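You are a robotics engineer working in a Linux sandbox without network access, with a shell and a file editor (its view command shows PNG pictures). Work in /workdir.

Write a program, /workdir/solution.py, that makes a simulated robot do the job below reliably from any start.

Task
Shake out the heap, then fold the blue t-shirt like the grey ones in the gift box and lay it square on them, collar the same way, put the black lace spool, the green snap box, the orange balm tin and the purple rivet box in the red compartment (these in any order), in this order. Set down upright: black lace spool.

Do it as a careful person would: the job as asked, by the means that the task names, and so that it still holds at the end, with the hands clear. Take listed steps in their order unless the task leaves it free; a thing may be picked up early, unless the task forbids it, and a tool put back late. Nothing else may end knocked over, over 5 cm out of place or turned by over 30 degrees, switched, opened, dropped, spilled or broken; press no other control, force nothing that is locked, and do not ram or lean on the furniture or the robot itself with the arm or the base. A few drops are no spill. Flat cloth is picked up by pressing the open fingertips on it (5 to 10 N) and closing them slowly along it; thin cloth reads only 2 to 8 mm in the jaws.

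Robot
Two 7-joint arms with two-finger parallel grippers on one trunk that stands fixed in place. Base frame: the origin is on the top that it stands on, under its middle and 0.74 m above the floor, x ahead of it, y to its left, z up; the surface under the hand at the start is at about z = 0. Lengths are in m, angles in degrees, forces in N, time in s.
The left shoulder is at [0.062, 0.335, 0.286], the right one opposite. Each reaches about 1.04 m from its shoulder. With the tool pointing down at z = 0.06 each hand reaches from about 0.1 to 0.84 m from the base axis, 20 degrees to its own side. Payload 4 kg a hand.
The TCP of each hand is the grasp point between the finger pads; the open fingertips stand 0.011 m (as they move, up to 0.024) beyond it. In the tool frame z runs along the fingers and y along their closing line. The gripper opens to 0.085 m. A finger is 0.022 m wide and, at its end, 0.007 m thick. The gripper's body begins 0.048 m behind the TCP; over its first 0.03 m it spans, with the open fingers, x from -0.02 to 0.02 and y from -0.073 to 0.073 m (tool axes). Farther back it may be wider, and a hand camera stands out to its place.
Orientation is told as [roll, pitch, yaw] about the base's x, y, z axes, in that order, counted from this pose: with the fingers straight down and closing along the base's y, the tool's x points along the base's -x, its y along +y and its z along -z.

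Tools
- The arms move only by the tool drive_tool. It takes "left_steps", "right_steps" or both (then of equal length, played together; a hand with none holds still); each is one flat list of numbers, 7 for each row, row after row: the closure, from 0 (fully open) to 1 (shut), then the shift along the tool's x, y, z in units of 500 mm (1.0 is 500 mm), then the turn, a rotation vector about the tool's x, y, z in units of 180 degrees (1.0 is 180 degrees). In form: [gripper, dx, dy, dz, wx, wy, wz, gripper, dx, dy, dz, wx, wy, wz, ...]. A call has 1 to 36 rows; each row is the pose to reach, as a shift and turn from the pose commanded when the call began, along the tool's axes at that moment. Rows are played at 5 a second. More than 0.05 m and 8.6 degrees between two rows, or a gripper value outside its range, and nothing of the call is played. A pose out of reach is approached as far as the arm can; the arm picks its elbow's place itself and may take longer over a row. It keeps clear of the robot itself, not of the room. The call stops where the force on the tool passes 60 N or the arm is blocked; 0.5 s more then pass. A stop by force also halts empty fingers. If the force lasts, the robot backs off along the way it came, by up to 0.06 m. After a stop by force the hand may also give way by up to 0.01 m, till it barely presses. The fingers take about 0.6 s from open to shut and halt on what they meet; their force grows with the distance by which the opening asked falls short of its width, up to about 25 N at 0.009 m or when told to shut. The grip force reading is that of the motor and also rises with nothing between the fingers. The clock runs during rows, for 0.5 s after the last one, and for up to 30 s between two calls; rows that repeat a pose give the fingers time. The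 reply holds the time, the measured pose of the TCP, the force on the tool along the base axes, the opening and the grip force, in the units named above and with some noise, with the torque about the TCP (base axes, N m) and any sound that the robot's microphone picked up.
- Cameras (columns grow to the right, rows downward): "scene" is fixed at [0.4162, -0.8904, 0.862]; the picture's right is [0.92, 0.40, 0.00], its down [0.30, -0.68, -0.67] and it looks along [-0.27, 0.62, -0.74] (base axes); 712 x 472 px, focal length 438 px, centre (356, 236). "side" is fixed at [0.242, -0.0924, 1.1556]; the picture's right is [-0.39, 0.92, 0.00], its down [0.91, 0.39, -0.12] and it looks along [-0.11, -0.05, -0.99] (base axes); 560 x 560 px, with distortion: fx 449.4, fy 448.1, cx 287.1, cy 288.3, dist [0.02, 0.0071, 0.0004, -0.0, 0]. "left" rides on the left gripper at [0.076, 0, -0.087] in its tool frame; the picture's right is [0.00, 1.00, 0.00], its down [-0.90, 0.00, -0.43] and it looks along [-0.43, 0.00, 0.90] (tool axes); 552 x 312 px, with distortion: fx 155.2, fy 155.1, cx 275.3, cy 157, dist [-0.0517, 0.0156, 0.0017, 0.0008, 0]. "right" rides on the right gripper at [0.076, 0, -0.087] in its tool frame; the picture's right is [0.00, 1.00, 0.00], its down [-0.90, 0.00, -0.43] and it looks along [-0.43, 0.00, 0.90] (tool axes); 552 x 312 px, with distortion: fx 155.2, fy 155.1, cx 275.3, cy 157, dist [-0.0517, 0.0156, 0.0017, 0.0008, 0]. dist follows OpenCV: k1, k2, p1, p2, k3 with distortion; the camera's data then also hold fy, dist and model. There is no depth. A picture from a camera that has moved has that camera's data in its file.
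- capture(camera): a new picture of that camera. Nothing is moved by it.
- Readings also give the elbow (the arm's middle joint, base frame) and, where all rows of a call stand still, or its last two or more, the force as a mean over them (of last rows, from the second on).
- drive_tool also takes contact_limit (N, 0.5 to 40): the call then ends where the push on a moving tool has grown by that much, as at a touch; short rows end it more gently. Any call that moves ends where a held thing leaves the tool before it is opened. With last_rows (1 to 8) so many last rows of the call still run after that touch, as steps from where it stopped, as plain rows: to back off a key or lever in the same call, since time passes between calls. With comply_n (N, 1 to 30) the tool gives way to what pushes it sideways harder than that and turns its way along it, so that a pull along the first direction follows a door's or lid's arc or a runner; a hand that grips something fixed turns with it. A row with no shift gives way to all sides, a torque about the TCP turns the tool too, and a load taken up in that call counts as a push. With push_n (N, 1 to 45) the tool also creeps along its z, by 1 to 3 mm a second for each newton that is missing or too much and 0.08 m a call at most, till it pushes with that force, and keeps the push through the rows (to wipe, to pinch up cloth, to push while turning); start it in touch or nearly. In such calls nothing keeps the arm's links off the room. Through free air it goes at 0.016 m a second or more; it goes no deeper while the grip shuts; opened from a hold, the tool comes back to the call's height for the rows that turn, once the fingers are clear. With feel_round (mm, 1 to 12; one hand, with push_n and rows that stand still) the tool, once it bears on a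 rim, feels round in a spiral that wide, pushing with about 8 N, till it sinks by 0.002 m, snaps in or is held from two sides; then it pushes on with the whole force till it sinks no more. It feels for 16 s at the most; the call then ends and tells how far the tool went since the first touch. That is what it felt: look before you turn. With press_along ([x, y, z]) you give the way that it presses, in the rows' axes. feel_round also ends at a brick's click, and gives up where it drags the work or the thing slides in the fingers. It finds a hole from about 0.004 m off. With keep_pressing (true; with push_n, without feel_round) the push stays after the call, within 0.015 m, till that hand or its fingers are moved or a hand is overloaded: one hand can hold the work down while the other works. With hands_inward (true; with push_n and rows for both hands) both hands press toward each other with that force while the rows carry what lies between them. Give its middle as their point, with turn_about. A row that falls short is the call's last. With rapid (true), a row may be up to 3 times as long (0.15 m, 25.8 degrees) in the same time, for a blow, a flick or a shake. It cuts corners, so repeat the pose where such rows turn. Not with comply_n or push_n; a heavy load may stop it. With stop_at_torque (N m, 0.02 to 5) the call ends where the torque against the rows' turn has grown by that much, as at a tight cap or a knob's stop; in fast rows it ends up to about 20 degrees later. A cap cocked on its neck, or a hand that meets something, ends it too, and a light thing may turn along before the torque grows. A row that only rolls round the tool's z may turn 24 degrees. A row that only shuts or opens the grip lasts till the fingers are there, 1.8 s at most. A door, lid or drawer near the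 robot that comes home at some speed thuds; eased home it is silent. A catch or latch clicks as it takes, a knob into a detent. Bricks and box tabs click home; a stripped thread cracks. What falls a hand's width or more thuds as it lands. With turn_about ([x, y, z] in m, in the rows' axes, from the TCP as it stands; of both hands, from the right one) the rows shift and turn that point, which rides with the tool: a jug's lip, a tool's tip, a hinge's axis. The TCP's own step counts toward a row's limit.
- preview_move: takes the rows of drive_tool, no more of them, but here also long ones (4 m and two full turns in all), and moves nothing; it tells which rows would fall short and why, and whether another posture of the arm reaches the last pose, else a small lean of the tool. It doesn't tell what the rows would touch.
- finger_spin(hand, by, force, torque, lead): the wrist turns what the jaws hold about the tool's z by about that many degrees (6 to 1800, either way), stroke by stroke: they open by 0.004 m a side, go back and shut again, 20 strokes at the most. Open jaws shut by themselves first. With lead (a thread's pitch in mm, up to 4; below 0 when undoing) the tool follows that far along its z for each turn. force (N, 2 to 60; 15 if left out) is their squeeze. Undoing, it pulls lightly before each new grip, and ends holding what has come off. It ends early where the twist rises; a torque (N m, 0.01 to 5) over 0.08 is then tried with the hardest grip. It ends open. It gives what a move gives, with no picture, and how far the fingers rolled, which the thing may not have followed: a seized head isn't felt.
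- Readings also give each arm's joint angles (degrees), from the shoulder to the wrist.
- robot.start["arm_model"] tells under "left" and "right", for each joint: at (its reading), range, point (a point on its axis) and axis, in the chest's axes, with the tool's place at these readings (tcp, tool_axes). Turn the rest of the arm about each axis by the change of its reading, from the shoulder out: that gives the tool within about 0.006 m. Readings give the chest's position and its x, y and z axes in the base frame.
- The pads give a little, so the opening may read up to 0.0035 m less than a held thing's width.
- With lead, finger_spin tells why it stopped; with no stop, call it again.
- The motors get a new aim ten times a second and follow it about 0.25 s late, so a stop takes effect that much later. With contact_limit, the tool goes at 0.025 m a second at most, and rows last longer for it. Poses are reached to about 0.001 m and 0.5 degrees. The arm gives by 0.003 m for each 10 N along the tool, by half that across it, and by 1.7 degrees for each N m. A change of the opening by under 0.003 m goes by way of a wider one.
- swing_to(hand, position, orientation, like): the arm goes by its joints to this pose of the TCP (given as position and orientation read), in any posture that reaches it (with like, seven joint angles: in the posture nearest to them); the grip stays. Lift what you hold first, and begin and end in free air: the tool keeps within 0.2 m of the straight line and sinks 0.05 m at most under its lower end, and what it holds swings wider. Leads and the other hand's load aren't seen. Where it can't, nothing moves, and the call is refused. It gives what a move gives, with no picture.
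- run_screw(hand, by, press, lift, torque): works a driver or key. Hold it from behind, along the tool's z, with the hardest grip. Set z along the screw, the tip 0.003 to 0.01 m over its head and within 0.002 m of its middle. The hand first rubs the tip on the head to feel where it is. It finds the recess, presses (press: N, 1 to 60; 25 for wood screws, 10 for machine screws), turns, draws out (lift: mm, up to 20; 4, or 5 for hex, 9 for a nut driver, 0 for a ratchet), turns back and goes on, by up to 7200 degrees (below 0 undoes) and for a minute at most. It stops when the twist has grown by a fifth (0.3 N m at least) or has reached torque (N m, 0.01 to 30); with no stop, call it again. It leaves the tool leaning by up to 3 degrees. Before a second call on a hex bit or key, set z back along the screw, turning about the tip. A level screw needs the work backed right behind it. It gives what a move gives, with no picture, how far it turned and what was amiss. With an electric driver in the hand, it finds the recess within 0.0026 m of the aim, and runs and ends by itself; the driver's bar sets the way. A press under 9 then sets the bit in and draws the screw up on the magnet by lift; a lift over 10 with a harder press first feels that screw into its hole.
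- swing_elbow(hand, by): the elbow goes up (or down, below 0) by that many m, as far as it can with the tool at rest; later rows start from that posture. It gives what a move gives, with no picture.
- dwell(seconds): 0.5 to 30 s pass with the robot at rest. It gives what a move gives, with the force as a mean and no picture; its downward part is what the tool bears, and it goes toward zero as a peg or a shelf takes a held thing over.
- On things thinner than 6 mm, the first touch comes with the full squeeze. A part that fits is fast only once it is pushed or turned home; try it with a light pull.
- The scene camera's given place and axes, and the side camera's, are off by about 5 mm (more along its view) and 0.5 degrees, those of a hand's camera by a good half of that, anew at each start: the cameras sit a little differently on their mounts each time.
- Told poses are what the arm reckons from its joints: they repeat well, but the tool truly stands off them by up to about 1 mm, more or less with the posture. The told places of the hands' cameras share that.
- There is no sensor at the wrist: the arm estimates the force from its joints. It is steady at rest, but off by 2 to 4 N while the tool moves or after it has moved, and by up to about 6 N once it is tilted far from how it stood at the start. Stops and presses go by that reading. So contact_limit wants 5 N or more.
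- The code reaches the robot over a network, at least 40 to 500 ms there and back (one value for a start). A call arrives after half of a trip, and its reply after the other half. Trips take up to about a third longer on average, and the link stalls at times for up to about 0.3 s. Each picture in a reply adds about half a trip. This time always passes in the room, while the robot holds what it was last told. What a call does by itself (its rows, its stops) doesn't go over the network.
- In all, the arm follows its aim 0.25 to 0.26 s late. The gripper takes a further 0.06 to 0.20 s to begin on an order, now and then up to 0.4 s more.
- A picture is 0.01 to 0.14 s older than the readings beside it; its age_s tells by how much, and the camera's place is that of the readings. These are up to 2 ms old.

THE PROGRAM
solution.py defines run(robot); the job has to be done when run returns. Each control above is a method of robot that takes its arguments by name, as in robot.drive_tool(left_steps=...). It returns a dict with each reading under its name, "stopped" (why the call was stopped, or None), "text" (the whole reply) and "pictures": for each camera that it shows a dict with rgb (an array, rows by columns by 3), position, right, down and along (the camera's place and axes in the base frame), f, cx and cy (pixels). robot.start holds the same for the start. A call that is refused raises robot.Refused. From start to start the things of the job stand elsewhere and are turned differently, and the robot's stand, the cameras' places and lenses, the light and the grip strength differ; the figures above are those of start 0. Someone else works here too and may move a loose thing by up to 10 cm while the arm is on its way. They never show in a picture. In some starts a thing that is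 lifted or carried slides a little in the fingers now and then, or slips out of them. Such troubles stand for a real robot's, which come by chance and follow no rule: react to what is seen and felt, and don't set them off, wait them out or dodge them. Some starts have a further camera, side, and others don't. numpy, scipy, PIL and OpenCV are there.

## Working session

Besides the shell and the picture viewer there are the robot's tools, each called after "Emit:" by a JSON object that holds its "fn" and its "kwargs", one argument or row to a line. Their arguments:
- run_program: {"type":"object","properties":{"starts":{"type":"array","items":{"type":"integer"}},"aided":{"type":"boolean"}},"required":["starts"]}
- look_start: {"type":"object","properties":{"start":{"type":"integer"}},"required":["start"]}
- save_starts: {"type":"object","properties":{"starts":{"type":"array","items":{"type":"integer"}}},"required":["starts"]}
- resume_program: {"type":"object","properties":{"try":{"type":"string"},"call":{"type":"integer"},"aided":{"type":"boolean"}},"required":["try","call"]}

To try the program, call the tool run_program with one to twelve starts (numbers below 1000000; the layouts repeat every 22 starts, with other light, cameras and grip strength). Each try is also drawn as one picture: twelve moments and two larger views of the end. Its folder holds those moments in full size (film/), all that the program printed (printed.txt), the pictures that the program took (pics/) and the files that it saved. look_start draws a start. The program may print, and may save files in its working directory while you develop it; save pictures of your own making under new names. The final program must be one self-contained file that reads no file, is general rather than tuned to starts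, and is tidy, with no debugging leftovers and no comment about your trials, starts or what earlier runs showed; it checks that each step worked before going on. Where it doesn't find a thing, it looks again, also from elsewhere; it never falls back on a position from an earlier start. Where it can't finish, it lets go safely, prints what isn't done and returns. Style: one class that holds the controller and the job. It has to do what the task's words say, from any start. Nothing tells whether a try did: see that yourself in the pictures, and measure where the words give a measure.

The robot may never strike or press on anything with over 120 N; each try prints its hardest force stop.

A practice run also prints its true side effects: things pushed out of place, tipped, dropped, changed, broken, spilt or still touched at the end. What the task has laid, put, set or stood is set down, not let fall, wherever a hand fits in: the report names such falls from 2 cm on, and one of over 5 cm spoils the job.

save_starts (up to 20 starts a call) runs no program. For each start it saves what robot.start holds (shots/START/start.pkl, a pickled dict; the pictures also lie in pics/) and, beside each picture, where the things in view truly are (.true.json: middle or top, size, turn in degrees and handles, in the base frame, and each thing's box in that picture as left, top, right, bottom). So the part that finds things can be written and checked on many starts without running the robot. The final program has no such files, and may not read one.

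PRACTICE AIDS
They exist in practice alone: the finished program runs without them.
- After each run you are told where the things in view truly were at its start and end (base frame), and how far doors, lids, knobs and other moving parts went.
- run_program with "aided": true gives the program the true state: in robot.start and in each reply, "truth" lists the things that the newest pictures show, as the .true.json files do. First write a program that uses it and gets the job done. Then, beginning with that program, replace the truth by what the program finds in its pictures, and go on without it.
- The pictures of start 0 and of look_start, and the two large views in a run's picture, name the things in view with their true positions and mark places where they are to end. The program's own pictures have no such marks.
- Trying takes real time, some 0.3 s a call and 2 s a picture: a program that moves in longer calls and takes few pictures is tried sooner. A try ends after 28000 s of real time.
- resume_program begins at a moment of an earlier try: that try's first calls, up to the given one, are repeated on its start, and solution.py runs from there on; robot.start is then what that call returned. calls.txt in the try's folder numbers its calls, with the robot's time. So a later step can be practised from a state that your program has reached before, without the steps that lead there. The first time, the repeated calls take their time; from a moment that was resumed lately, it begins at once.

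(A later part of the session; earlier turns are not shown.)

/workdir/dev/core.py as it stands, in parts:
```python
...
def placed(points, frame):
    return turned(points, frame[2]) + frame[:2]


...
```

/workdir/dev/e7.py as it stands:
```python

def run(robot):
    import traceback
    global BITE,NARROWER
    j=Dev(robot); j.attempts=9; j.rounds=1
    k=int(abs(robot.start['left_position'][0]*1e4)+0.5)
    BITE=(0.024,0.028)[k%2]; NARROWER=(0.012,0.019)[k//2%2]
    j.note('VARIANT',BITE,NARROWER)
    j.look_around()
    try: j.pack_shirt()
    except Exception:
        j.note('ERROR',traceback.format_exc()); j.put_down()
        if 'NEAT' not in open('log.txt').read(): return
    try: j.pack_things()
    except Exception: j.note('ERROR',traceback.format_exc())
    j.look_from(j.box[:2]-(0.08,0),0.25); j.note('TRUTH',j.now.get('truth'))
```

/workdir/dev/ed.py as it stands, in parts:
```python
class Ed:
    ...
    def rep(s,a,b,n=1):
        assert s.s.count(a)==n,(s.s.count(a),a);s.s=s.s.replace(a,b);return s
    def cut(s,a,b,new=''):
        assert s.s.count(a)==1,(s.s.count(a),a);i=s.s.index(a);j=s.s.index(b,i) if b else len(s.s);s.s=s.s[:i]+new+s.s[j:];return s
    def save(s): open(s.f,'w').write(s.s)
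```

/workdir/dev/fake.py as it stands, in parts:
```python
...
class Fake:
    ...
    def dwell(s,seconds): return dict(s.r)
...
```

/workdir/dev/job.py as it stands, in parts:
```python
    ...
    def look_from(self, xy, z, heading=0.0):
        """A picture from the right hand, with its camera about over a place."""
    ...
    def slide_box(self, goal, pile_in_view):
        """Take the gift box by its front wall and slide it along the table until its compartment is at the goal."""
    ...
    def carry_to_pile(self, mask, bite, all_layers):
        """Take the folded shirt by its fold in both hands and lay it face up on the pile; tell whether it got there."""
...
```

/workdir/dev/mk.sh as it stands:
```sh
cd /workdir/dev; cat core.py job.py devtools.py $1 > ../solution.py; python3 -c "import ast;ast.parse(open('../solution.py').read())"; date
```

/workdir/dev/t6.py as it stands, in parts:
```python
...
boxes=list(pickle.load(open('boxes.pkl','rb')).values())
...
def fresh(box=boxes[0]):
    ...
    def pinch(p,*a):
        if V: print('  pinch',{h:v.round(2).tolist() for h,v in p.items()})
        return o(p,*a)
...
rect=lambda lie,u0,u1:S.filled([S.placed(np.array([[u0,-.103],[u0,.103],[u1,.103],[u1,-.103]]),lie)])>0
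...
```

```bash
cd /workdir/dev; sed -n 1,345p job.py
```

```text
    # ------------------------------------------------------------------ looking

    def look_from(self, xy, z, heading=0.0):
        """A picture from the right hand, with its camera about over a place."""
        xy = np.asarray(xy) - 0.076 * direction(heading)
        if abs(xy[1] - self.aim["right"][1]) > 0.4:
            self.move({"right": self.reach("right", (0.44, -0.3), 0.22, 0.0)}, grip=0.0)
            self.untwist("right")
        poses = self.pinch_poses({"right": (xy, heading)}, (0,), 0.0, z)[1]
        self.move(poses or {"right": self.reach("right", xy, z, heading)}, grip=0.0)
        return self.picture("right")

    def overview(self, z):
        """Raise both hands over the free part of the table and take a plan view."""
        self.travel({"left": self.reach("left", (0.44, 0.02), 0.4, 0.0),
                     "right": self.reach("right", (0.34, -0.27), 0.42, 0.0)}, grip=0.0)
        for hand in HANDS:
            self.untwist(hand)
        return mosaic([self.picture(h) for h in HANDS], z)

    def survey(self, z=0.004):
        """A plan view of the table and the shirt in it."""
        view = self.overview(z)
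        for place in LOOKOUTS:
            mask = shirt_mask(view, self.tray)
            if mask.sum() * CELL ** 2 > 0.004:
                return view, mask
            self.move({"left": self.rest("left")})
            view = mosaic([self.look_from(np.add(place, (0.1, 0)), 0.3)], z)
        raise Trouble("the blue t-shirt is not to be seen")

    def find_box(self, pile_in_view):
        """Measure the red compartment, and the pile of grey shirts behind it unless that is covered."""
        for place in [(0.24, -0.57) if self.box is None else self.box[:2] - (0.04, 0), *LOOKOUTS[::-1]]:
            for _ in range(3):
                picture = self.look_from(place, 0.34)
                found = find_compartment(picture)
                if found is None:
                    break
                box, self.box_size = found
                place = box[:2] - (0.04, 0)
                if np.linalg.norm(picture["position"][:2] - place) < 0.05:
                    if pile_in_view:
                        self.box, (self.pile, self.pile_size) = box, find_pile(picture, box)
                    self.box_is_at(box)
                    self.note('BOX', self.box, self.box_size, self.pile, self.pile_size)
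                    return
        raise Trouble("the red compartment is not to be seen")

    def box_is_at(self, box):
        """Note a new place of the compartment; the pile goes with it, and the free room changes."""
        self.pile = np.array([*placed(local(self.pile[:2], self.box), box), self.pile[2] + box[2] - self.box[2]])
        self.box = box
        self.room = CELL * ndimage.distance_transform_edt(~(self.tray | hull_mask(self.box_walls())))

    def box_walls(self):
        """Points along the walls of the gift box and of its compartment."""
        compartment = RECTANGLE * (self.box_size + 0.004)
        whole = compartment.copy()
        whole[1:3, 0] = 2 * local(self.pile[:2], self.box)[0] + compartment[0, 0]
        return placed(np.vstack([along_edges(whole, 0.005), along_edges(compartment, 0.005)]), self.box)

    def look_around(self):
        """Bring the arms into their working posture and find the tray and the gift box."""
        self.swing("left", self.reach("left", (0.44, 0.1), 0.4, 0.0))
        self.swing("right", self.reach("right", (0.35, -0.27), 0.42, 0.0))
        self.tray = tray_mask(self.overview(0.008))
        self.note('TRAY', MAP_XY[self.tray].min(0), MAP_XY[self.tray].max(0))
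        self.find_box(True)

    # ------------------------------------------------------------------ taking hold of cloth

    def rest(self, hand):
        return self.reach(hand, (0.42, {"left": 0.33, "right": -0.5}[hand]), 0.4, 0.0)

    def grasps(self, hand, xy, heading, turns, closure, z):
        """Poses with both fingertips level at a place, as (cost, pose); the more upright, the cheaper."""
        choices = []
        for turn, lean in itertools.product(turns, range(-35, 36, 5)):
            p = by_tips(pose(xy, z, heading + turn, lean * direction(heading + turn)), closure)
            if abs(p[3] - self.azimuth(hand, xy)) < 160 and self.at_ease(hand, p):
                choices.append((abs(near(turn, 0, 180)) / 3 + abs(turn) / 90 + abs(lean) + lean ** 2 / 100, p))
        return choices

    def tilts(self, hand, tips, way, best, least, away=(0.0, 0.0)):
        """Poses for the fingertips, tilted along a way by as near to the best angle as the arm allows, with costs."""
        choices = []
        for tilt, aside in itertools.product(range(best, least - 1, -5), range(-30, 31, 10)):
            p = by_tips(tilted(tilted(tips, aside * turned(way, 90)), tilt * way))
            if self.at_ease(hand, p) and self.at_ease(hand, p + pose(away, 0.02, 0)):
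                choices.append((best - tilt + abs(aside) / 2 + aside ** 2 / 40, p))
        return choices

    def pinch_poses(self, spots, turns=range(-90, 91, 15), closure=0.55, z=0.0):
        """The best poses for pinching at spots given as (place, heading) for each hand: (cost, poses)."""
        return self.easiest({h: self.grasps(h, *spot, turns, closure, z) for h, spot in spots.items()})

    def pinch(self, poses, closure=0.55, sweep=(0.0, 0.0), thickness=0.004):
        """Press the open fingertips on the cloth and close them along it; tell whether every hand has cloth."""
        self.travel({h: raised(p, 0.1) for h, p in poses.items()}, grip=closure)
        self.move({h: raised(p, thickness + 0.02) for h, p in poses.items()})
        if any(np.linalg.norm(self.aim[h][:2] - p[:2]) > 0.01 or self.aim[h][2] > p[2] + 0.05 for h, p in poses.items()):
            self.note('NOT THERE')
            return False
        self.move({h: raised(p, thickness) for h, p in poses.items()}, step=0.01)
        self.play({h: [(self.aim[h] + share * pose(sweep, 0, 0), closure + share * (1 - closure))
                       for share in (0, 0, 0, 0.25, 0.5, 0.75, 1, 1)] for h in poses}, push_n=7)
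        self.note('pinched', [self.width(h) for h in poses])
        return self.holds(poses)

    def pinch_edge(self, poses, inward, bite, thickness):
        """Pinch with one finger this far inside an edge and the other beside the cloth; the poses are on the edge."""
        opening, way = bite + 0.009, direction(inward)
        tilt = math.degrees((thickness - 0.004) / 2 / opening)
        shift = bite - opening / 2 - tip_length(1.0) * math.radians(tilt)
        return self.pinch({h: tilted(p + pose(shift * way, 0, 0), tilt * way) for h, p in poses.items()},
                          closure_for(opening), opening / 2 * way, thickness)

    def holds(self, hands):
        return all(0.0008 < self.width(h) < 0.025 for h in hands)

    def shake(self, hands, depth):
        self.play({h: [(raised(self.aim[h], -dz), 1.0) for dz in (depth, depth, 0, 0) * 2] for h in hands}, rapid=True)

    def release(self, hands, closure=0.4, away=(0.0, 0.0)):
        """Open the fingers, draw them off the cloth and raise them."""
        way = [(0, 0), (0, 0), (0.3, 0.002), (0.65, 0.005), (1, 0.012), (1, 0.05), (1, 0.09)]
        self.play({h: [(self.aim[h] + pose(share * np.asarray(away), dz, 0), closure) for share, dz in way] for h in hands})

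    def put_down(self):
        """Lower whatever cloth the hands still hold on the free part of the table, and let go."""
        shut = [h for h in HANDS if self.grip[h] == 1]
        holding = [h for h in shut if self.holds([h])]
        if len(holding) == 1 and (self.aim[holding[0]][2] > 0.2 or self.aim[holding[0]][1] < -0.45):
            hand = holding[0]
            ways = {h: [raised(self.aim[h], max(0.3 - self.aim[h][2], 0)), self.rest(h), self.rest(h)] for h in HANDS}
            ways[hand][1:] = [self.reach(hand, (0.48, y), z, self.aim[hand][3]) for y, z in ((-0.2, 0.45), (0.15, 0.05))]
            self.move(ways)
        elif holding:
            self.move({h: self.reach(h, self.aim[h][:2], min(0.05, self.aim[h][2]), self.aim[h][3], self.aim[h][4:])
                       for h in holding})
        if shut:
            self.release(shut)

    # ------------------------------------------------------------------ shaking out

    def pair(self, middle, z, turn, span, headings):
        """Both hands level, this far apart, the left one at the bearing turn from the right one."""
        return self.reach_both({h: (middle + SIDE[h] * span / 2 * direction(turn), z, headings[h]) for h in HANDS})

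    def pair_now(self):
        left, right = self.aim["left"][:2], self.aim["right"][:2]
        return (left + right) / 2, near(bearing(left - right), 90), np.linalg.norm(left - right)

    def move_pair(self, stages, **options):
        return self.move({h: [stage[h] for stage in stages] for h in HANDS}, **options)

    def trail(self, spot, closing):
        """Lift the shirt by one spot, shake it and draw it out along the table; give its far end."""
        poses = self.pinch_poses({"right": (spot, self.heading_for("right", spot, closing))})[1]
        if poses is None:
            return None
        self.move({"left": self.rest("left")})
        if not self.pinch(poses):
            return None
        top = self.reach("right", (0.46, -0.02), 0.66, -20.0, 45 * direction(38))
        self.move({"right": [raised(self.aim["right"], 0.06),
                             self.reach("right", self.aim["right"][:2], 0.22, self.aim["right"][3]), top]})
        if self.holds(["right"]):
            self.shake(["right"], 0.12)
        if not self.holds(["right"]):
            return None
        self.move({"right": [self.reach("right", (0.5, 0.1), 0.62, -20.0, 50 * direction(45)),
                             self.reach("right", (0.52, -0.5), 0.1, -90.0),
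                             self.reach("right", (0.52, -0.68), 0.045, -90.0)],
                   "left": [self.rest("left"), *[self.reach("left", (0.43, y), 0.38, 0.0) for y in (0.0, -0.12)]]})
        view = mosaic([self.picture("left")], 0.005)
        mask = shirt_mask(view, self.tray) & (self.room > 0.03)
        if not (mask.any() and self.holds(["right"])):
            return None
        held = self.aim["right"][:2]
        end = corner(mask, lambda p: np.linalg.norm(p - held, axis=1))
        self.show("trail", view, mask, [end, held])
        self.note("length", np.linalg.norm(end - held))
        return end

    def spread(self, headings, turn, widest, length, start, end):
        """Lift the shirt held in both hands, stretch and shake it, and draw it flat from start to end."""
        middle, turn_now, span = self.pair_now()
        span = min(span, widest) - 0.02
        before = {h: self.aim[h][3] for h in HANDS}
        above, top = np.array([0.43, -0.05]), np.clip(length + 0.09, 0.48, 0.54)
        stages = []
        for rise, share in ((0.1, 0), (0.4, 0), (0.7, 0.1), (0.9, 0.25), (1, 0.5), (1, 0.75), (1, 1)):
            stages.append(self.pair(middle + rise * (above - middle), 0.03 + rise * (top - 0.03),
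                                    turn_now + share * (turn - turn_now), span,
                                    {h: before[h] + share * (headings[h] - before[h]) for h in HANDS}))
        if self.move_pair(stages) or not self.holds(HANDS):
            return False
        apart = pose((widest + 0.02 - span) / 2 * direction(turn), 0, 0)
        taut = self.move({h: self.aim[h] + SIDE[h] * apart for h in HANDS}, contact_limit=6)
        span = self.pair_now()[2] - 0.012
        self.note('span', span, widest, bool(taut))
        self.move_pair([self.pair(above, top, turn, span, headings)])
        self.shake(HANDS, 0.07)
        if not self.holds(HANDS):
            return False
        way = [(0.1, min(length + 0.05, top)), (0, length + 0.01), (0.2, length - 0.05), (0.55, 0.55 * length), (0.92, 0.07), (1, 0.034)]
        stages = [self.pair(start + share * (end - start), z, turn, span, headings) for share, z in way]
        if self.move_pair(stages[:2]) or self.move_pair(stages[2:]) or not self.holds(HANDS):
            return False
        self.release(HANDS, away=0.02 * unit(end - start))
        return True

    def spread_by_ends(self, mask, away, tries):
        """Find two far-apart ends of the crumpled shirt and spread it between them."""
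        spot = corner(mask, lambda p: p @ direction(away) - (at(self.room, p) < 0.04))
        closing = bearing(spot - MAP_XY[mask].mean(0)) + 90
        for left_over in reversed(range(tries)):
            spot, closing = self.trail(spot, closing), 0.0
            if spot is None:
                return
            if np.linalg.norm(spot - self.aim["right"][:2]) > 0.44 or not left_over:
                break
            self.release(["right"])
        poses = self.pinch_poses({"left": (spot, -90.0)})[1]
        if poses and self.pinch(poses):
            self.spread(dict.fromkeys(HANDS, -90.0), 90.0, 0.54, 0.35, np.array([0.2, -0.1]), np.array([0.61, -0.1]))

    def plan_spread(self, picks, lie, turn_over):
        """How to spread the shirt by two spots, each given in the pattern and on the table.

        Gives the poses for the pinch, the arguments of spread and the way the shirt will lie; None if out of reach.
        """
        if at(self.room, [place for _, place in picks]).min() < 0.028:
            return None
        plans = []
        for right, left in (picks, picks[::-1]):
            a, b = right[0], left[0]
            normal, offset = crease_between(a, b)
            span, line = np.linalg.norm(b - a), near(bearing(left[1] - right[1]), 90)
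            by_hem = max(a[0], b[0]) < HEM_SPOT[0] + 0.02
            if span < 0.37:
                end = placed(HEM_SPOT * [1, 0], FLAT) if by_hem or span > 0.31 else np.array([0.49, 0.23])
                start, drawn, turn = np.array([min(0.575 - span / 2, 0.47), -0.425]), 90.0, 0.0
                cloth = on_table(CLOTH, np.array([*-turned((a + b) / 2, drawn - normal), drawn - normal, normal, offset]))
                while end[1] > 0.11 and at(self.tray, cloth + end + (-0.02, 0.02)).any():
                    end = end - (0, 0.02)
            else:
                start, end, drawn, turn = np.array([0.2, -0.1]), np.array([0.63, -0.1]), 0.0, 90.0
            turns_over = abs(near(bearing(b - a) + drawn - normal - turn, 0)) > 90
            wanted, headings = {}, {}
            for hand, (point, place) in zip(HANDS, (left, right)):
                grain = near(bearing(on_table(point + 0.001 * (b - a), lie) - on_table(point, lie)), line)
                easy = (self.azimuth(hand, place) + self.azimuth(hand, (start + end) / 2) + grain - turn) / 2
                wanted[hand] = place, near(grain, easy, 180)
                headings[hand] = wanted[hand][1] + turn - grain
            cost, poses = self.pinch_poses(wanted) if abs(line - 85) < 125 else (0, None)
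            if poses:
                length = offset - (PATTERN @ direction(normal)).min()
                result = np.array([*(end - turned((a + b) / 2, drawn - normal)), drawn - normal, normal, offset + by_hem])
                cost += abs(turn - line) / 10 + (500 if by_hem else 30) * (turns_over != turn_over)
                plans.append((cost, poses, (headings, turn, span, length, start, end), result))
        return min(plans, key=lambda plan: plan[0])[1:] if plans else None

    def open_out(self):
        """Shake the shirt out and spread it until it lies flat, face down, ready to be folded."""
        expected, misses, rejected = None, 0, 0
        for attempt in range(self.attempts):
            view, mask = self.survey()
            openness = mask.sum() * CELL ** 2 / area(PATTERN)
            pairs, lie, turn_over = [], FLAT, False
            if openness > 0.35:
                misfit, lie = fit_lie(mask, expected)
                front_up = face_up(view, mask, lie)
                hem, missing = hem_corners(mask, lie)
                self.note('STATE', attempt, 'misfit', misfit, 'open', openness, 'up', front_up, 'missing', missing, lie)
                in_place = abs(near(lie[2] - FLAT[2], 0)) < 10 and np.linalg.norm(lie[:2] - FLAT[:2]) < 0.045
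                if in_place and openness > 0.89 and missing < 0.035 and not front_up:
                    frame, shoulders_off = middle_line(mask, lie)
                    self.note('MIDDLE', frame, shoulders_off)
                    if shoulders_off < 0.005:
                        self.show('flat', view, mask, [], layers(frame))
                        return mask, frame
                rejected += in_place and not front_up
                turn_over = front_up or in_place and rejected % 2 == 0
                if misfit < 0.23:
                    pairs = [hem] * int(missing < 0.07) + good_pairs(free_edges(mask, lie), lie)
            plan = next(filter(None, (self.plan_spread(picks, lie, turn_over) for picks in pairs[misses // 2:])), None)
            self.show('state', view, mask, [p[:2] for p in plan[0].values()] if plan else [], layers(lie))
            expected = None
            if not plan:
                away = bearing((0.4, 0.05) - MAP_XY[mask].mean(0)) + (0, 50, -50)[attempt % 3]
                self.spread_by_ends(mask, away, 2 if openness < 0.35 else 1)
            elif self.pinch(plan[0]) and self.spread(*plan[1]):
                expected = plan[2]
            misses = misses + 1 if plan and expected is None else 0
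            self.put_down()
        raise Trouble("the shirt could not be spread flat")

    # ------------------------------------------------------------------ folding

    def fold(self, edges, inward, thickness, bite):
        """Lay an edge over a crease. It is taken at one or two entries of (place, distance from the crease)."""
        way, plans, turns = direction(inward), [], (-180, 0, 180)
        for hands in (HANDS, HANDS[::-1]) if len(edges) == 2 else (["right"],):
            spots, distances = {}, {}
            for hand in sorted(hands):
                place, distance = edges[hands.index(hand)]
                heading = self.heading_for(hand, place, inward)
                while distance > bite and not self.grasps(hand, place, heading, turns, 0.55, 0.0):
                    place, distance = place + 0.005 * way, distance - 0.005
                spots[hand], distances[hand] = (place, heading), distance
            cost, poses = self.pinch_poses(spots, turns)
            plans.append((cost - 1000 * sum(distances.values()), poses, spots, distances))
        _, poses, spots, distances = min(plans, key=lambda plan: plan[0])
        if poses is None:
            self.note('NO FOLD POSES', edges)
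            return
        goals = {h: pose(spots[h][0] + (2 * distances[h] - bite) * way, 0.012 + 2 * thickness, p[3]) for h, p in poses.items()}
        ends = self.easiest({h: self.tilts(h, goal, -way, FOLD_TILT, -45, 0.03 * way) for h, goal in goals.items()})[1]
        if len(poses) == 1:
            self.move({"left": self.rest("left")})
        if ends and self.pinch_edge(poses, inward, bite, thickness):
            arcs = {h: [raised(self.aim[h] + (1 - math.cos(t)) / 2 * (ends[h] - self.aim[h]),
                               0.75 * (distances[h] - bite + 0.005) * math.sin(t)) for t in np.linspace(0, math.pi, 13)[1:]]
                    for h in poses}
            if not self.move(arcs, step=0.03):
                self.snap('scene')
                self.release(poses, 0.77, 0.03 * way)
        self.put_down()

    def fold_side(self, mask, frame, side, crease):
        """Fold one side in at this distance from the middle line, and tuck in a sleeve that juts out."""
        for _ in range(4):
            cloth = local(MAP_XY[mask], frame) * [1, side]
            along = np.arange(extent(cloth, 0, crease - 0.02, 0.02)[0] + 0.022, 0.18, 0.004)
            beyond = np.array([extent(cloth, 1, u)[1] for u in along]) - crease
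            bump = (beyond - ndimage.grey_opening(beyond, 30, mode="nearest")) * (along > -0.05)
            self.note('SIDE', side, (1000 * beyond[::6]).astype(int), 'bump', bump.max())
            if np.percentile(beyond, 70) > 0.032:
                firm = np.minimum(ndimage.minimum_filter1d(beyond, 5), 0.125)
                sleeve = np.argmax(np.where(np.abs(along - 0.11) < 0.03, firm + along / 2, -1))
                picks = [(along[k], firm[k], firm[k]) for k in (0, sleeve) if firm[k] > 0.032]
```

```bash
cd /workdir/dev; sed -n 346,680p job.py
```

```text
            elif np.minimum(bump, beyond - 0.008).max() > 0.012:
                tip = np.argmax(bump)
                distance = max(beyond[tip], beyond[tip] - bump[tip] + BITE + 0.002)
                picks = [(along[tip], distance, distance + 0.02)]
            else:
                picks = []
            if not picks:
                break
            edges = [(placed([u, side * (crease + out)], frame), distance) for u, out, distance in picks]
            self.fold(edges, frame[2] - 90 * side, 0.004, BITE)
            view, mask = self.survey(0.006)
            self.show('side', view, mask, [e[0] for e in edges], [placed(RECTANGLE * [0.475, 2 * crease] - [0.0175, 0], frame)])
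        return mask

    def fold_in_half(self, mask, frame):
        """Lay the hem on the shoulders."""
        for _ in range(3):
            cloth = local(MAP_XY[mask], frame)
            hem, collar = cloth[:, 0].min(), cloth[:, 0].max()
            if collar - hem < 0.38:
                break
            edges = []
            for side, border in zip((-1, 1), extent(cloth, 1, hem + 0.03, 0.01)):
                u = extent(cloth, 0, border - side * 0.015, 0.008)[0]
                edges.append((placed([u, border - side * 0.02], frame), (collar - 0.012 - u) / 2))
            self.fold(edges, frame[2], 0.008, BITE + 0.003)
            view, mask = self.survey(0.014)
            self.show('half', view, mask, [e[0] for e in edges])
            self.snap('scene')
        return mask

    def fold_shirt(self):
        """Shake the shirt out, fold both sides in and then fold it in half; give its outline."""
        mask, frame = self.open_out()
        for side in (1, -1):
            mask = self.fold_side(mask, frame, side, self.pile_size[1] / 2 - NARROWER)
        return self.fold_in_half(mask, frame)

    # ------------------------------------------------------------------ laying on the pile

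    def slide_box(self, goal, pile_in_view):
        """Take the gift box by its front wall and slide it along the table until its compartment is at the goal."""
        self.move({"left": self.rest("left")})
        for _ in range(4):
            self.find_box(pile_in_view)
            if np.linalg.norm(self.box[:2] - goal[:2]) < 0.02 and abs(self.box[2] - goal[2]) < 6:
                return
            grasp, end = (by_tips(pose(placed([self.box_size[0] / 2 + 0.002, 0], box), 0.011, box[2] - 90))
                          for box in (self.box, goal))
            self.move({"right": [raised(grasp, 0.12), raised(grasp, 0.028)]}, grip=0.55)
            if not self.move({"right": grasp}, contact_limit=10):
                self.jaws(["right"], 0.8, 1.0)
                if self.holds(["right"]) and not self.move({"right": end}, step=0.015):
                    self.box_is_at(goal)
            self.snap('scene')
            self.let_go(0.025)
        raise Trouble("the gift box could not be slid along the table")

    def carry_to_pile(self, mask, bite, all_layers):
        """Take the folded shirt by its fold in both hands and lay it face up on the pile; tell whether it got there."""
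        frame, size, _ = squared(mask, FLAT[2])
        cloth, span, length, turn = local(MAP_XY[mask], frame), size[1] - 0.044, size[0] - bite, frame[2] + 180

        def tips(hand, middle, z, turn):
            outward = SIDE[hand] * direction(turn + 90)
            return pose(middle + span / 2 * outward, z, turn - 90, -{"left": 27, "right": 13}[hand] * outward)

        def station(middle, z, turn, tilt):
            return self.easiest({h: self.tilts(h, tips(h, middle, z, turn), direction(turn), tilt, -40) for h in HANDS}, 0.03)[1]

        edges = {h: placed([extent(cloth, 0, -SIDE[h] * span / 2, 0.008)[0], 0], frame) for h in HANDS}
        stages = [station(edges["left"] + shift * direction(frame[2]), z, turn, 0) for shift, z in ((0.045, 0.08), (0.12, 0.23))]
        lifted, end = edges["left"] + 0.14 * direction(frame[2]), bite - size[0] / 2 - 0.004
        start = placed([end + length + 0.03, 0], self.pile)
        stages += [station(lifted + share * (start - lifted), length + 0.075, turn + share * (self.pile[2] - turn), round(20 * share))
                   for share in np.linspace(0, 1, 6)]
        stages += [station(placed([end + u, 0], self.pile), PILE_HEIGHT + z, self.pile[2], tilt) for u, z, tilt in (
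            (length - 0.03, length - 0.04, 20), (0.5 * length, 0.5 * length, 20), (0.03, 0.045, 20), (0, 0.02, 20))]
        self.note('CARRY', [s and [np.round(p[4:]).tolist() for p in s.values()] for s in stages])
        poses = {h: by_tips(tips(h, edges[h], 0.004, turn), 0.55) for h in HANDS}
        if not all(stages) or not self.pinch_edge(poses, frame[2], bite, 0.014):
            return False
        if all_layers and min(map(self.width, HANDS)) < 0.0048:
            return False
        for part in (stages[:3], stages[3:8]):
            if self.move_pair(part, step=0.03) or not self.holds(HANDS):
                return False
            self.snap('scene')
        self.move_pair(stages[8:], step=0.02)
        self.snap('scene')
        self.release(HANDS, 0.65, -0.012 * direction(self.pile[2]))
        self.move({"left": [raised(stages[-3]["left"], 0.04), self.reach("left", (0.36, -0.2), 0.25, -60.0), self.rest("left")]})
        return True

    def square_up(self):
        """Draw the folded shirt by an edge until it lies in the middle of the pile; give its outline."""
        for left_over in reversed(range(3)):
            view = mosaic([self.look_from(placed([0.05, 0], self.pile), 0.3)], PILE_HEIGHT + 0.014)
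            mask = ndimage.binary_fill_holes(largest_part(ndimage.binary_opening(coloured(view, "blue"))))
            if not mask.any():
                raise Trouble("the blue t-shirt is not on the pile")
            frame, size, jut = squared(mask, self.pile[2])
            self.show('pile', view, mask, [], [placed(RECTANGLE * self.pile_size, self.pile)])
            self.snap('scene')
            error, twist = local(self.pile[:2], frame), math.radians(self.pile[2] - frame[2])
            self.note('PILE', error, math.degrees(twist), size, jut)
            axis = np.argmax(np.abs(error))
            if not left_over or abs(error[axis]) < 0.012 or self.untidiness(mask, self.pile[2]) > 1.5:
                return mask
            cloth, outward = local(MAP_XY[mask], frame), np.sign(error) * (np.arange(2) == axis)
            edges = [extent(cloth, axis, s, 0.008)[int(error[axis] > 0)] * np.abs(outward) + s * (outward == 0)
                     for s in np.arange(-0.04, 0.041, 0.005)]
            edge = min(edges, key=lambda r: abs((turned(r, 90) @ error) / (r @ r + 0.085 ** 2) - twist) + 20 * r[1 - axis] ** 2)
            self.draw_edge(placed(edge, frame), placed(edge + error, frame), frame[2] + bearing(-outward), math.degrees(twist))

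    def draw_edge(self, edge, goal, inward, twist):
        """Pinch an edge of the shirt on the pile and slide it to a goal."""
        way, bite = direction(inward), BITE + 0.006
        poses = self.pinch_poses({"right": (edge, self.heading_for("right", edge, inward))}, (-180, 0, 180), z=PILE_HEIGHT)[1]
        if poses and self.pinch_edge(poses, inward, bite, 0.012):
            goal = self.pile[:2] + turned(goal + (bite - 0.008) * way - self.pile[:2], twist)
            tips = pose(goal, PILE_HEIGHT + 0.014, poses["right"][3] + twist, poses["right"][4:])
            end = self.easiest({"right": self.tilts("right", tips, way, 35, -20, -0.03 * way)})[1]
            if end:
                self.move({"right": [raised(self.aim["right"], 0.012), end["right"]]}, step=0.012)
                self.snap('scene')
            self.release(["right"], 0.7, -0.03 * way)
        elif self.grip["right"] == 1:
            self.release(["right"], 0.7)

    def untidiness(self, mask, turn, pile=None):
        """How far the folded shirt is from a neat one like those of the pile; up to 1 is neat."""
        frame, size, jut = squared(mask, turn)
        faults = [*np.abs(size - self.pile_size) / 0.024, jut / 0.014]
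        if pile is not None:
            faults.append(np.abs(local(placed(RECTANGLE * size, frame), pile) - RECTANGLE * self.pile_size).max() / 0.024)
        return max(faults)

    def lay_on_pile(self, mask):
        """Lay the folded shirt on the pile; tell whether it got there."""
        for attempt in range(3):
            if self.carry_to_pile(mask, 0.033 + 0.005 * attempt, attempt == 0):
                return True
            self.put_down()
            mask = self.survey(0.014)[1]
            if self.untidiness(mask, FLAT[2]) > 1.5 or (self.room[mask] == 0).any():
                break
        return False

    def take_off_box(self):
        """Draw the shirt back on to the free part of the table, if any of it lies on the gift box."""
        for _ in range(3):
            view = mosaic([self.look_from(self.box[:2], 0.34)], PILE_HEIGHT)
            cloth = ndimage.distance_transform_edt(coloured(view, "blue") & (self.room < 0.02))
            if cloth.max() * CELL < 0.008:
                return
            spot = cell_places(np.unravel_index(np.argmax(cloth), MAP_SHAPE))
            poses = self.pinch_poses({"right": (spot, 0.0)}, z=PILE_HEIGHT)[1]
            if poses:
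                self.pinch(poses, thickness=0.012)
            self.put_down()

    def pack_shirt(self):
        """Shake out, fold and lay the shirt; begin again where the outcome is not neat.

        Both hands reach the pile only when the gift box is drawn forward; it is then slid back to its place.
        """
        home = self.box
        for left_over in reversed(range(self.rounds)):
            mask = self.fold_shirt()
            self.note('FOLDED', *squared(mask, FLAT[2]))
            if self.untidiness(mask, FLAT[2]) > (1.2 if left_over else 2.5):
                continue
            self.slide_box(BOX_AT_HAND, True)
            neat = self.lay_on_pile(mask) and self.untidiness(self.square_up(), self.pile[2], self.pile) <= 1
            self.note('NEAT', neat)
            if left_over and not neat:
                self.take_off_box()
            self.slide_box(home, False)
            if neat:
                return
        raise Trouble("the shirt could not be folded neatly")

    # ------------------------------------------------------------------ small things

    def floor_at(self, xy):
        if (np.abs(local(xy, self.pile)) < self.pile_size / 2).all():
            return PILE_HEIGHT + 0.015
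        return 0.004 if at(self.room, xy) == 0 else 0.0

    def locate(self, name):
        """Look for a thing, first where it was last known to be and then from other places."""
        views = [(self.stands[name][:2], *view) for view in ((0.12, 0.22), (0.07, 0.13), (0.18, 0.2)) if name in self.stands]
        for (x, y), ahead, z in views + [(place, 0.12, 0.22) for place in LOOKOUTS]:
            picture = self.look_from((np.clip(x + ahead, 0.25, 0.64), min(y, 0.15)), z)
            for other in THINGS:
                stand = find_thing(picture, other, self.floor_at) if other == name or other not in self.stands else None
                if stand is not None:
                    self.stands[other] = stand
                if other == name:
                    found = stand
            self.note('LOCATE', name, found)
            if found is not None:
                return found
        raise Trouble(f"the {name} is not to be seen")

    def obstacles(self, name):
        """Points on the walls of the box and round the other things."""
        others = [np.vstack([points[:, :2] for points, _ in solid(other, stand, 0.0)]).astype(np.float32)
                  for other, stand in self.stands.items() if other != name]
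        return np.vstack([self.box_walls()] + [along_edges(cv2.convexHull(points)[:, 0], 0.005) for points in others])

    def grasp_for(self, name, stand):
        """How to take a thing: the pose, the opening, and by how much the hand is to tip it up."""
        place, floor, obstacles = stand[:2], self.floor_at(stand[:2]), self.obstacles(name)
        if name == SPOOL and stand[3]:
            heading = near(stand[2] + 180 if stand[3] == 90 else -90, self.azimuth("right", place))
            p = pose(place, floor + 0.023, heading, 50 * direction(heading))
            p[:3] -= 0.008 * tool_axes(p)[:, 2]
            in_the_way = inside(local(obstacles, [*place, heading]), (-0.13, 0.04, -0.08, 0.08)).any()
            if abs(heading) < 140 and self.at_ease("right", p) and at(self.room, place) > 0.05 and not in_the_way:
                return p, 0.075, 90
        body = np.vstack([points[:, :2] for points, _ in solid(name, stand, floor)])
        headings = stand[2] % 90 + np.arange(-180, 180, 90) if "box" in name or stand[3] == 90 else range(-90, 91, 15)
        choices = []
        for heading in headings:
            along, across = np.abs(local(obstacles, [*place, heading])).T
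            width = np.ptp(body @ direction(heading + 90))
            for spare in (0.075 - width, 0.016, 0.009):
                room = np.maximum(along - 0.011, across - (width + spare) / 2 - 0.008).min()
                penalty = abs(heading) / 2 + 20000 * max(0.004 - room, 0) - 1000 * spare
                choices += [(cost + penalty, p, width + spare)
                            for cost, p in self.grasps("right", place, heading, (0,), 0.5, floor + 0.011)]
        if not choices:
            raise Trouble(f"the {name} is out of reach")
        _, p, opening = min(choices, key=lambda choice: choice[0])
        p[:2] = place - 0.012 * tool_axes(p)[:2, 2]
        return p, opening, 0

    def take(self, name):
        """Grip a thing, looking once more from close by; give by how much it is to be tipped, or None at a miss."""
        stand = self.stands[name]
        if name == SPOOL and stand[3] == 90 and at(self.room, stand[:2]) > 0.05:
            end_on = stand[:2] + 0.13 * direction(near(stand[2], bearing(FREE_PLACE + (0.05, 0) - stand[:2]), 180))
            seen = find_thing(self.look_from(end_on + (0.03, 0), 0.1), name, self.floor_at)
            stand = stand if seen is None else seen
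        for _ in range(4):
            self.move({"right": raised(self.grasp_for(name, stand)[0], 0.07)}, grip=0.1)
            before, stand = stand, find_thing(self.picture("right"), name, self.floor_at)
            self.note('CLOSE', name, stand)
            if stand is None:
                return None
            stand[2] = near(stand[2], before[2], 180)
            self.stands[name] = stand
            if np.linalg.norm(stand[:2] - before[:2]) < 0.007 and stand[3] == before[3]:
                break
        grasp, opening, tip = self.grasp_for(name, stand)
        self.move({"right": raised(grasp, 0.045)}, grip=closure_for(opening))
        self.move({"right": grasp}, contact_limit=8)
        if self.aim["right"][2] < grasp[2] + 0.008:
            self.jaws(["right"], closure_for(min(opening, 0.056)), 1.0)
            self.note('item width', self.width('right'))
            if 0.028 < self.width("right") < 0.053:
                return tip
        self.let_go(opening)
        return None

    def let_go(self, opening):
        self.jaws(["right"], *[closure_for(opening)] * 2)
        self.move({"right": raised(self.aim["right"], 0.09)})

    def set_down(self, goal):
        """Lower the thing in the hand until it stands; tell whether it got down to about the goal."""
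        self.move({"right": raised(goal, 0.03)}, step=0.02)
        for limit in (6, 9):
            if self.aim["right"][2] > goal[2] + 0.006:
                self.move({"right": raised(goal, -0.006)}, contact_limit=limit)
        return self.aim["right"][2] < goal[2] + 0.02

    def carry(self, name, tip):
        """Take the thing in the hand low over the table to its place; a spool that is not yet upright, to a free one."""
        stand, grasp = self.stands[name], self.aim["right"]
        middle = solid(name, stand, self.floor_at(stand[:2]))[0][0].mean(0)
        held = tool_axes(grasp).T @ (middle - grasp[:3])
        lean = grasp[4:] @ direction(grasp[3]) - tip

        def goal_at(place, heading):
            self.stands[name] = np.array([*place, stand[2] + heading - grasp[3], stand[3] - tip])
            p = pose(place, solid(name, self.stands[name], self.floor_at(place))[0][0].mean(0)[2], heading, lean * direction(heading))
            return p - [*tool_axes(p) @ held, 0, 0, 0]

        if name == SPOOL and stand[3] != tip:
            goal = goal_at(FREE_PLACE, -90.0 if tip else near(grasp[3] + 90 - stand[2], 0, 180))
        else:
            goal = goal_at(placed([0, SLOTS[name]], self.box), self.box[2])
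        out = np.array([FREE_PLACE[0], min(grasp[1], 0.06)])
        blocked = cKDTree(self.obstacles(name)).query(np.linspace(middle[:2], out, 40)[1:])[0].min() < 0.04
        rise = 0.06 if blocked else 0.025
        before = pose((max(FREE_PLACE[0], goal[0]), goal[1]), goal[2] + 0.025, goal[3], goal[4:])
        way = [raised(grasp, rise), pose(out, grasp[2] + rise, grasp[3], grasp[4:]), before, raised(before, 0.02), raised(goal, 0.045)]
        if tip:
            way.insert(2, pose(FREE_PLACE, before[2] + 0.01, goal[3], goal[4:]))
        if self.move({"right": way}) or self.width("right") < 0.02 or not self.set_down(goal):
            if self.width("right") < 0.02:
                self.stands[name][:2] = self.aim["right"][:2]
                self.move({"right": raised(self.aim["right"], 0.09)})
                return
            goal = goal_at(FREE_PLACE, goal[3])
            self.move({"right": [raised(self.aim["right"], 0.03), raised(before, 0.04), raised(goal, 0.05)]})
            self.set_down(goal)
        self.let_go(self.width("right") + 0.009)

    def in_compartment(self, name, stand, slack):
        across, along = local(stand[:2], self.box)
        return abs(across) < 0.022 and abs(along) < 0.11 and abs(along - SLOTS[name]) < slack and not (name == SPOOL and stand[3])

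    def stow(self, name, slack=0.012):
        """Put a thing in the red compartment and see that it is there."""
        for _ in range(7):
            if self.in_compartment(name, self.locate(name), slack):
                return
            tip = self.take(name)
            if tip is not None:
                self.carry(name, tip)
        if not self.in_compartment(name, self.locate(name), math.inf):
            raise Trouble(f"the {name} could not be put in the compartment")

    def pack_things(self):
        self.move({"left": self.rest("left") + pose((0.08, 0), 0, 0)})
        for name in THINGS:
            self.stow(name)
        for name in THINGS:
            self.stow(name, math.inf)
```

```bash
cd /workdir/dev; cat fake.py; cat t6.py; cat ed.py
```

```text
"""A stand-in robot without physics, to catch plain errors and unreachable poses before a real try."""
import sys,pickle,numpy as np,math
sys.path.insert(0,'/workdir')
import solution as S
from scipy.spatial.transform import Rotation as Rot
from geo import load
class Fake:
    class Refused(Exception): pass
    def __init__(s,pics=()):
        s.start=pickle.load(open('/workdir/shots/0/start.pkl','rb'));s.r=dict(s.start);s.r['text']='';s.pics=list(pics);s.j=S.Job(s);s.worst=[];s.w=0.004
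    def R(s,h): return Rot.from_euler('xyz',s.r[h+'_orientation'],degrees=True).as_matrix()*[-1,1,-1]
    def drive_tool(s,**a):
        st={h:(np.array(s.r[h+'_position']),s.R(h),np.reshape(a[h+'_steps'],(-1,7))) for h in S.HANDS if h+'_steps' in a}
        n={len(v[2]) for v in st.values()};assert len(n)==1;n=n.pop();assert 1<=n<=36
        k=3 if a.get('rapid') else 1;warn=set()
        for i in range(n):
            for h,(p,R,rows) in st.items():
                P=p+R@rows[i,1:4]*0.5;RR=R@Rot.from_rotvec(rows[i,4:]*math.pi).as_matrix()
                assert np.linalg.norm(P-s.r[h+'_position'])<=0.05*k+1e-6 and Rot.from_matrix(RR.T@s.R(h)).magnitude()<=math.radians(8.6*k) and 0<=rows[i,0]<=1,(h,i)
                s.r[h+'_position']=P.tolist();s.r[h+'_orientation']=Rot.from_matrix(RR*[-1,1,-1]).as_euler('xyz',degrees=True).tolist()
                s.r[h+'_gripper_width']=max(s.w,0.085*(1-rows[i,0]))
            s.j.now=s.r;ps={h:s.j.measured(h) for h in S.HANDS};ok=True
            for h in st:
                q=s.j.posture(h,ps[h])
                if q is None: warn.add(h+' out of reach');ok=False;continue
                s.r[h+'_joint angles']=q.tolist()
                if q[3]>145 or abs(q[5])>117 or abs(q[6])>172: warn.add(h+' limit '+('q4' if q[3]>145 else 'q6' if abs(q[5])>117 else 'q7'))
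                w=s.j.skeleton(h,ps[h])[2]
                if w[0]>0.645 or w[2]>0.92 or (ps[h][:3]+S.tool_axes(ps[h])@[0.1,0,-0.09])[0]>0.7: warn.add(h+' room')
            if ok and s.j.arm_gap(ps)<0.025: warn.add('gap')
        s.r['time']+=n/5+0.8
        if warn: print('WARN t=%.1f'%s.r['time'],warn,{h:ps[h].round(2).tolist() for h in st})
        return dict(s.r)
    def swing_to(s,hand,position,orientation,like=None):
        s.r[hand+'_position']=position;s.r[hand+'_orientation']=orientation;return dict(s.r)
    def dwell(s,seconds): return dict(s.r)
    def capture(s,camera):
        p=s.start['pictures'][camera]
        if camera in S.HANDS and s.pics:
            p=load(s.pics.pop(0))
        return {**s.r,'pictures':{camera:p}}
from fake import *
import os,time,pickle,traceback
from scipy import ndimage
boxes=list(pickle.load(open('boxes.pkl','rb')).values())
os.chdir('tmp');f=Fake()
def fresh(box=boxes[0]):
    j=S.Dev(f);j.now=dict(f.r);j.grip={h:0. for h in S.HANDS};j.swing('left', j.reach('left',(0.44,0.04),0.42,0.0));j.swing('right', j.reach('right',(0.35,-0.27),0.42,0.0))
    j.box=np.array(box,float);j.box_size=np.array([0.08,0.25]);j.pile=np.array([*S.placed([-0.183,0],j.box),box[2]]);j.pile_size=np.array([0.225,0.2])
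    j.tray=S.inside(S.MAP_XY,(0.02,0.31,0.15,0.22));j.room=S.CELL*ndimage.distance_transform_edt(~(j.tray|S.hull_mask(j.box_walls())))
    o=j.pinch
    def pinch(p,*a):
        if V: print('  pinch',{h:v.round(2).tolist() for h,v in p.items()})
        return o(p,*a)
    j.pinch=pinch;j.show=lambda *a,**k:None;j.snap=j.show
    on=j.note
    def note(*a):
        if not str(a[0]).startswith(('#','pinched','   TEXT')): print('  ',*a)
    j.note=note
    return j
A=lambda j:{h:v.round(2).tolist() for h,v in j.aim.items()}
rect=lambda lie,u0,u1:S.filled([S.placed(np.array([[u0,-.103],[u0,.103],[u1,.103],[u1,-.103]]),lie)])>0
V=True
what=sys.argv[1]
if 'f' in what:
  for d in ([0,0,0],[0.02,-0.02,4],[-0.02,-0.02,-4]):
    lie=S.FLAT+[*d,0,0];print(lie)
    for s in (1,-1):
        j=fresh();j.survey=lambda z:(None,rect(lie,-0.255,0.22));t=time.time();j.fold_side(S.filled(S.layers(lie))>0,lie,s,0.1);print(A(j),round(time.time()-t,1))
    for S.CORNER_TURN in (0,40):
        j=fresh();j.survey=lambda z:(None,rect(lie,-0.015,0.22));j.fold_in_half(rect(lie,-0.255,0.22),lie);print(A(j))
if 'c' in what:
  V=False
  for box in boxes[::int(sys.argv[2])]:
    lie=S.FLAT;m=rect(lie,-0.015,0.22);fr,size,jut=S.squared(m,lie[2])
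    j=fresh(box);t=time.time();print(np.round(box,2),j.carry_to_pile(m,fr,size),round(time.time()-t,1))
if 'd' in what:
  for box in boxes[::int(sys.argv[2])]:
    j=fresh(box);P=lambda u,v:S.placed([u,v],j.pile);print(np.round(box,2))
    for e,g,inw in (((-0.05,0),(-0.112,0),0),((0,0.08),(0,0.1),-90),((0,-0.08),(0,-0.1),90),((0.09,0),(0.112,0),180)):
        j.move({'left':j.rest('left')});j.look_from(P(0.07,0),0.32);j.draw_edge(P(*e),P(*g),j.pile[2]+inw,0.);print('    ->',A(j)['right'])
if 'i' in what:
  for box,spool in zip(boxes[::int(sys.argv[2])],([0.055,0.185,0,0],[0.45,-0.1,30,90],[0.4,-0.3,170,90],[0.35,0.05,-100,90],[0.45,-0.2,0,180],[0.3,-0.58,80,90],[0.2,0.1,10,90])):
    j=fresh(box);f.w=0.038;print(np.round(box,2),spool)
    true={n:np.array([x,0.185,0,0.]) for n,x in zip(S.THINGS,(0.271,0.199,0.127,0.055))};true[S.SPOOL]=np.array(spool,float)
    S.find_thing=lambda pic,n,fl:true[n].copy()
    j.find_box=lambda:None;j.picture=lambda h:None
    oc=j.carry
    def carry(n,tip):
        a=j.aim['right'].round(2).tolist();oc(n,tip);true[n]=j.stands[n].copy();print('   carry',n[:6],tip,a,true[n].round(2))
    j.carry=carry;j.note=lambda *a:None;t=f.r['time']
    try: j.pack_things()
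    except Exception: traceback.print_exc()
    print('  time',f.r['time']-t)
class Ed:
    def __init__(s,f): s.f=f;s.s=open(f).read()
    def rep(s,a,b,n=1):
        assert s.s.count(a)==n,(s.s.count(a),a);s.s=s.s.replace(a,b);return s
    def cut(s,a,b,new=''):
        assert s.s.count(a)==1,(s.s.count(a),a);i=s.s.index(a);j=s.s.index(b,i) if b else len(s.s);s.s=s.s[:i]+new+s.s[j:];return s
    def save(s): open(s.f,'w').write(s.s)
```

```bash
cd /workdir/dev; python3 - <<'E'
from ed import Ed
e=Ed('fake.py'); e.rep("    def dwell(","    def swing_elbow(s,hand,by): return dict(s.r)\n    def dwell(").save()
e=Ed('t6.py')
e.rep("def pinch(p,*a):","def pinch(p,*a,**k):").rep("return o(p,*a)","return o(p,*a,**k)")
e.rep("    for S.CORNER_TURN in (0,40):\n","    if 1:\n")
e.cut("if 'c' in what:","if 'd' in what:",'''if 'c' in what:
  V=False
  for d in ([0,0,0],[0.02,-0.02,5],[-0.02,-0.02,-5],[-0.02,0.02,5],[0.02,0.02,-5]):
   for dl in ([0,0,0,0,0],[0.03,0.03,6,0,0],[-0.03,-0.03,-6,0,0]):
    box=S.BOX_AT_HAND+d;f.w=0.006
    lie=S.FLAT+dl;m=rect(lie,-0.015,0.22)
    j=fresh(box);t=time.time();j.note=lambda *a:None;print(np.round(box,2),dl,j.carry_to_pile(m,0.033,True),round(time.time()-t,1))
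if 'b' in what:
  for box in boxes[::int(sys.argv[2])]:
    j=fresh(box);home=j.box;f.w=0.003;t=f.r['time']
    def fb(v): j.look_from(j.box[:2]-(0.04,0),0.34)
    j.find_box=fb;j.picture=lambda h:None
    j.slide_box(S.BOX_AT_HAND,True);j.look_from(S.placed([0.05,0],j.pile),0.3);j.slide_box(home,False);print(np.round(box,2),f.r['time']-t)
''')
e.rep("  for box in boxes[::int(sys.argv[2])]:\n    j=fresh(box);P=","  for box in [S.BOX_AT_HAND]:\n    j=fresh(box);P=")
e.save()
E
sh mk.sh e7.py; timeout 500 python3 t6.py fbd 4 2>&1 | cut -c1-230 | tail -70
```

```text
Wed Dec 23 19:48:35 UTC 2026
[  0.43  -0.16 -90.     0.     1.  ]
   SIDE 1 [ 70  69  69  69  69  69  69  69  69  69 110 126 140 156 158 124  90  53] bump 0.04800000000000004
  pinch {'left': [0.59, 0.07, 0.02, -90.0, 0.0, 0.0], 'right': [0.62, -0.28, 0.02, 90.0, 0.0, 0.0]}
   SIDE 1 [4 4 4 4 4 4 4 4 4 4 4 4 4 4 4 4 4 4] bump 0.0
{'left': [0.44, 0.07, 0.13, -90.0, 45.0, 0.0], 'right': [0.42, -0.28, 0.13, 90.0, 20.0, 0.0]} 0.4
   SIDE -1 [ 69  69  69  69  69  69  69  69  69  69 109 123 139 154 156 121  88  51] bump 0.04799999999999999
  pinch {'left': [0.27, 0.07, 0.02, -90.0, 0.0, 0.0], 'right': [0.21, -0.27, 0.02, 90.0, -0.0, -35.0]}
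   SIDE -1 [1 1 1 1 1 1 1 1 1 1 1 1 1 1 1 1 1 1] bump 0.0
{'left': [0.42, 0.07, 0.13, -90.0, -40.0, 0.0], 'right': [0.47, -0.27, 0.13, 90.0, -30.0, 0.0]} 0.4
  pinch {'left': [0.35, 0.09, 0.02, -179.86, 5.0, -3.18], 'right': [0.51, 0.09, 0.02, -0.28, -10.01, -3.15]}
{'left': [0.35, -0.37, 0.14, -180.0, 0.0, -10.0], 'right': [0.51, -0.39, 0.13, 0.0, -0.0, 45.0]}
[  0.45  -0.18 -86.     0.     1.  ]
   SIDE 1 [ 70  71  71  69  70  70  70  71  71  69  70 124 138 154 157 123  90  56] bump 0.04867820526171682
  pinch {'left': [0.6, 0.06, 0.02, -86.0, 0.0, 0.0], 'right': [0.61, -0.29, 0.02, 94.0, 0.0, 0.0]}
   SIDE 1 [4 4 3 3 4 4 4 3 3 3 4 4 4 2 3 3 4 3] bump 0.0015765892580549001
{'left': [0.44, 0.05, 0.13, -86.0, 44.89, 3.14], 'right': [0.48, -0.3, 0.13, 94.0, 29.93, 2.09]} 0.4
   SIDE -1 [ 70  71  71  71  71  70  70  70  71  71 109 124 138 154 161 125  92  56] bump 0.04778550830066744
  pinch {'left': [0.27, 0.04, 0.02, -86.0, 0.0, 0.0], 'right': [0.26, -0.31, 0.02, 94.0, 2.44, -34.91]}
   SIDE -1 [2 3 3 3 2 2 3 3 3 3 2 2 4 3 3 3 2 4] bump 0.0014370763105666512
{'left': [0.43, 0.05, 0.13, -86.0, -39.9, -2.79], 'right': [0.48, -0.3, 0.13, 94.0, -24.94, -1.74]} 0.4
  pinch {'left': [0.35, 0.06, 0.02, -175.86, 5.21, -2.82], 'right': [0.51, 0.07, 0.02, 3.72, -9.76, -3.84]}
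{'left': [0.38, -0.39, 0.14, -176.0, 1.4, -19.95], 'right': [0.55, -0.4, 0.13, 4.0, -3.14, 44.89]}
[  0.41  -0.18 -94.     0.     1.  ]
   SIDE 1 [ 70  71  71  71  71  70  70  70  71  71 109 124 138 154 161 125  92  56] bump 0.04778550830066747
  pinch {'left': [0.59, 0.04, 0.02, -94.0, 0.0, 0.0], 'right': [0.61, -0.31, 0.02, 86.0, 0.0, 0.0]}
   SIDE 1 [2 3 3 3 2 2 3 3 3 3 2 2 4 3 3 3 2 4] bump 0.0014370763105666512
{'left': [0.43, 0.05, 0.13, -94.0, 44.89, -3.14], 'right': [0.37, -0.3, 0.13, 86.0, 9.98, -0.7]} 0.4
   SIDE -1 [ 70  71  71  69  70  70  70  71  71  69  70 124 138 154 161 123  90  56] bump 0.050533820414748326
  pinch {'left': [0.26, 0.06, 0.02, -94.0, 0.0, 0.0], 'right': [0.19, -0.28, 0.02, 86.0, -2.44, -34.91]}
   SIDE -1 [2 3 3 1 2 2 2 3 3 3 2 2 2 2 3 3 3 2] bump 0.0015209699819348499
{'left': [0.42, 0.05, 0.13, -94.0, -44.89, 3.14], 'right': [0.44, -0.3, 0.13, 86.0, -34.91, 2.44]} 0.4
  pinch {'left': [0.35, 0.07, 0.02, -183.86, 4.77, -3.52], 'right': [0.5, 0.06, 0.02, -4.28, -10.2, -2.45]}
{'left': [0.31, -0.38, 0.14, -184.0, -1.05, -14.96], 'right': [0.48, -0.41, 0.13, -4.0, 3.14, 44.89]}
[ 0.27 -0.53 14.  ] 38.799999999999955
[ 0.31 -0.58  3.  ] 37.99999999999994
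[ 0.28 -0.57 -6.  ] 39.39999999999995
[ 0.32 -0.54 12.  ] 37.399999999999835
[ 0.31 -0.58  6.  ] 37.99999999999983
[  0.31  -0.6  -14.  ] 39.39999999999992
[ 0.5  -0.56  0.  ]
  pinch {'right': [0.28, -0.56, 0.06, -90.0, 5.88, 0.0]}
    -> [0.18, -0.56, 0.17, -86.84, 34.63, 10.64]
  pinch {'right': [0.32, -0.49, 0.06, 0.0, 0.0, -5.88]}
    -> [0.31, -0.44, 0.17, -3.16, -10.64, -34.63]
  pinch {'right': [0.32, -0.63, 0.06, 0.0, 0.0, 5.88]}
    -> [0.32, -0.68, 0.17, 0.0, 0.0, 35.0]
  pinch {'right': [0.4, -0.56, 0.06, -90.0, -5.88, 0.0]}
    -> [0.45, -0.56, 0.17, -90.0, -35.0, 0.0]
```

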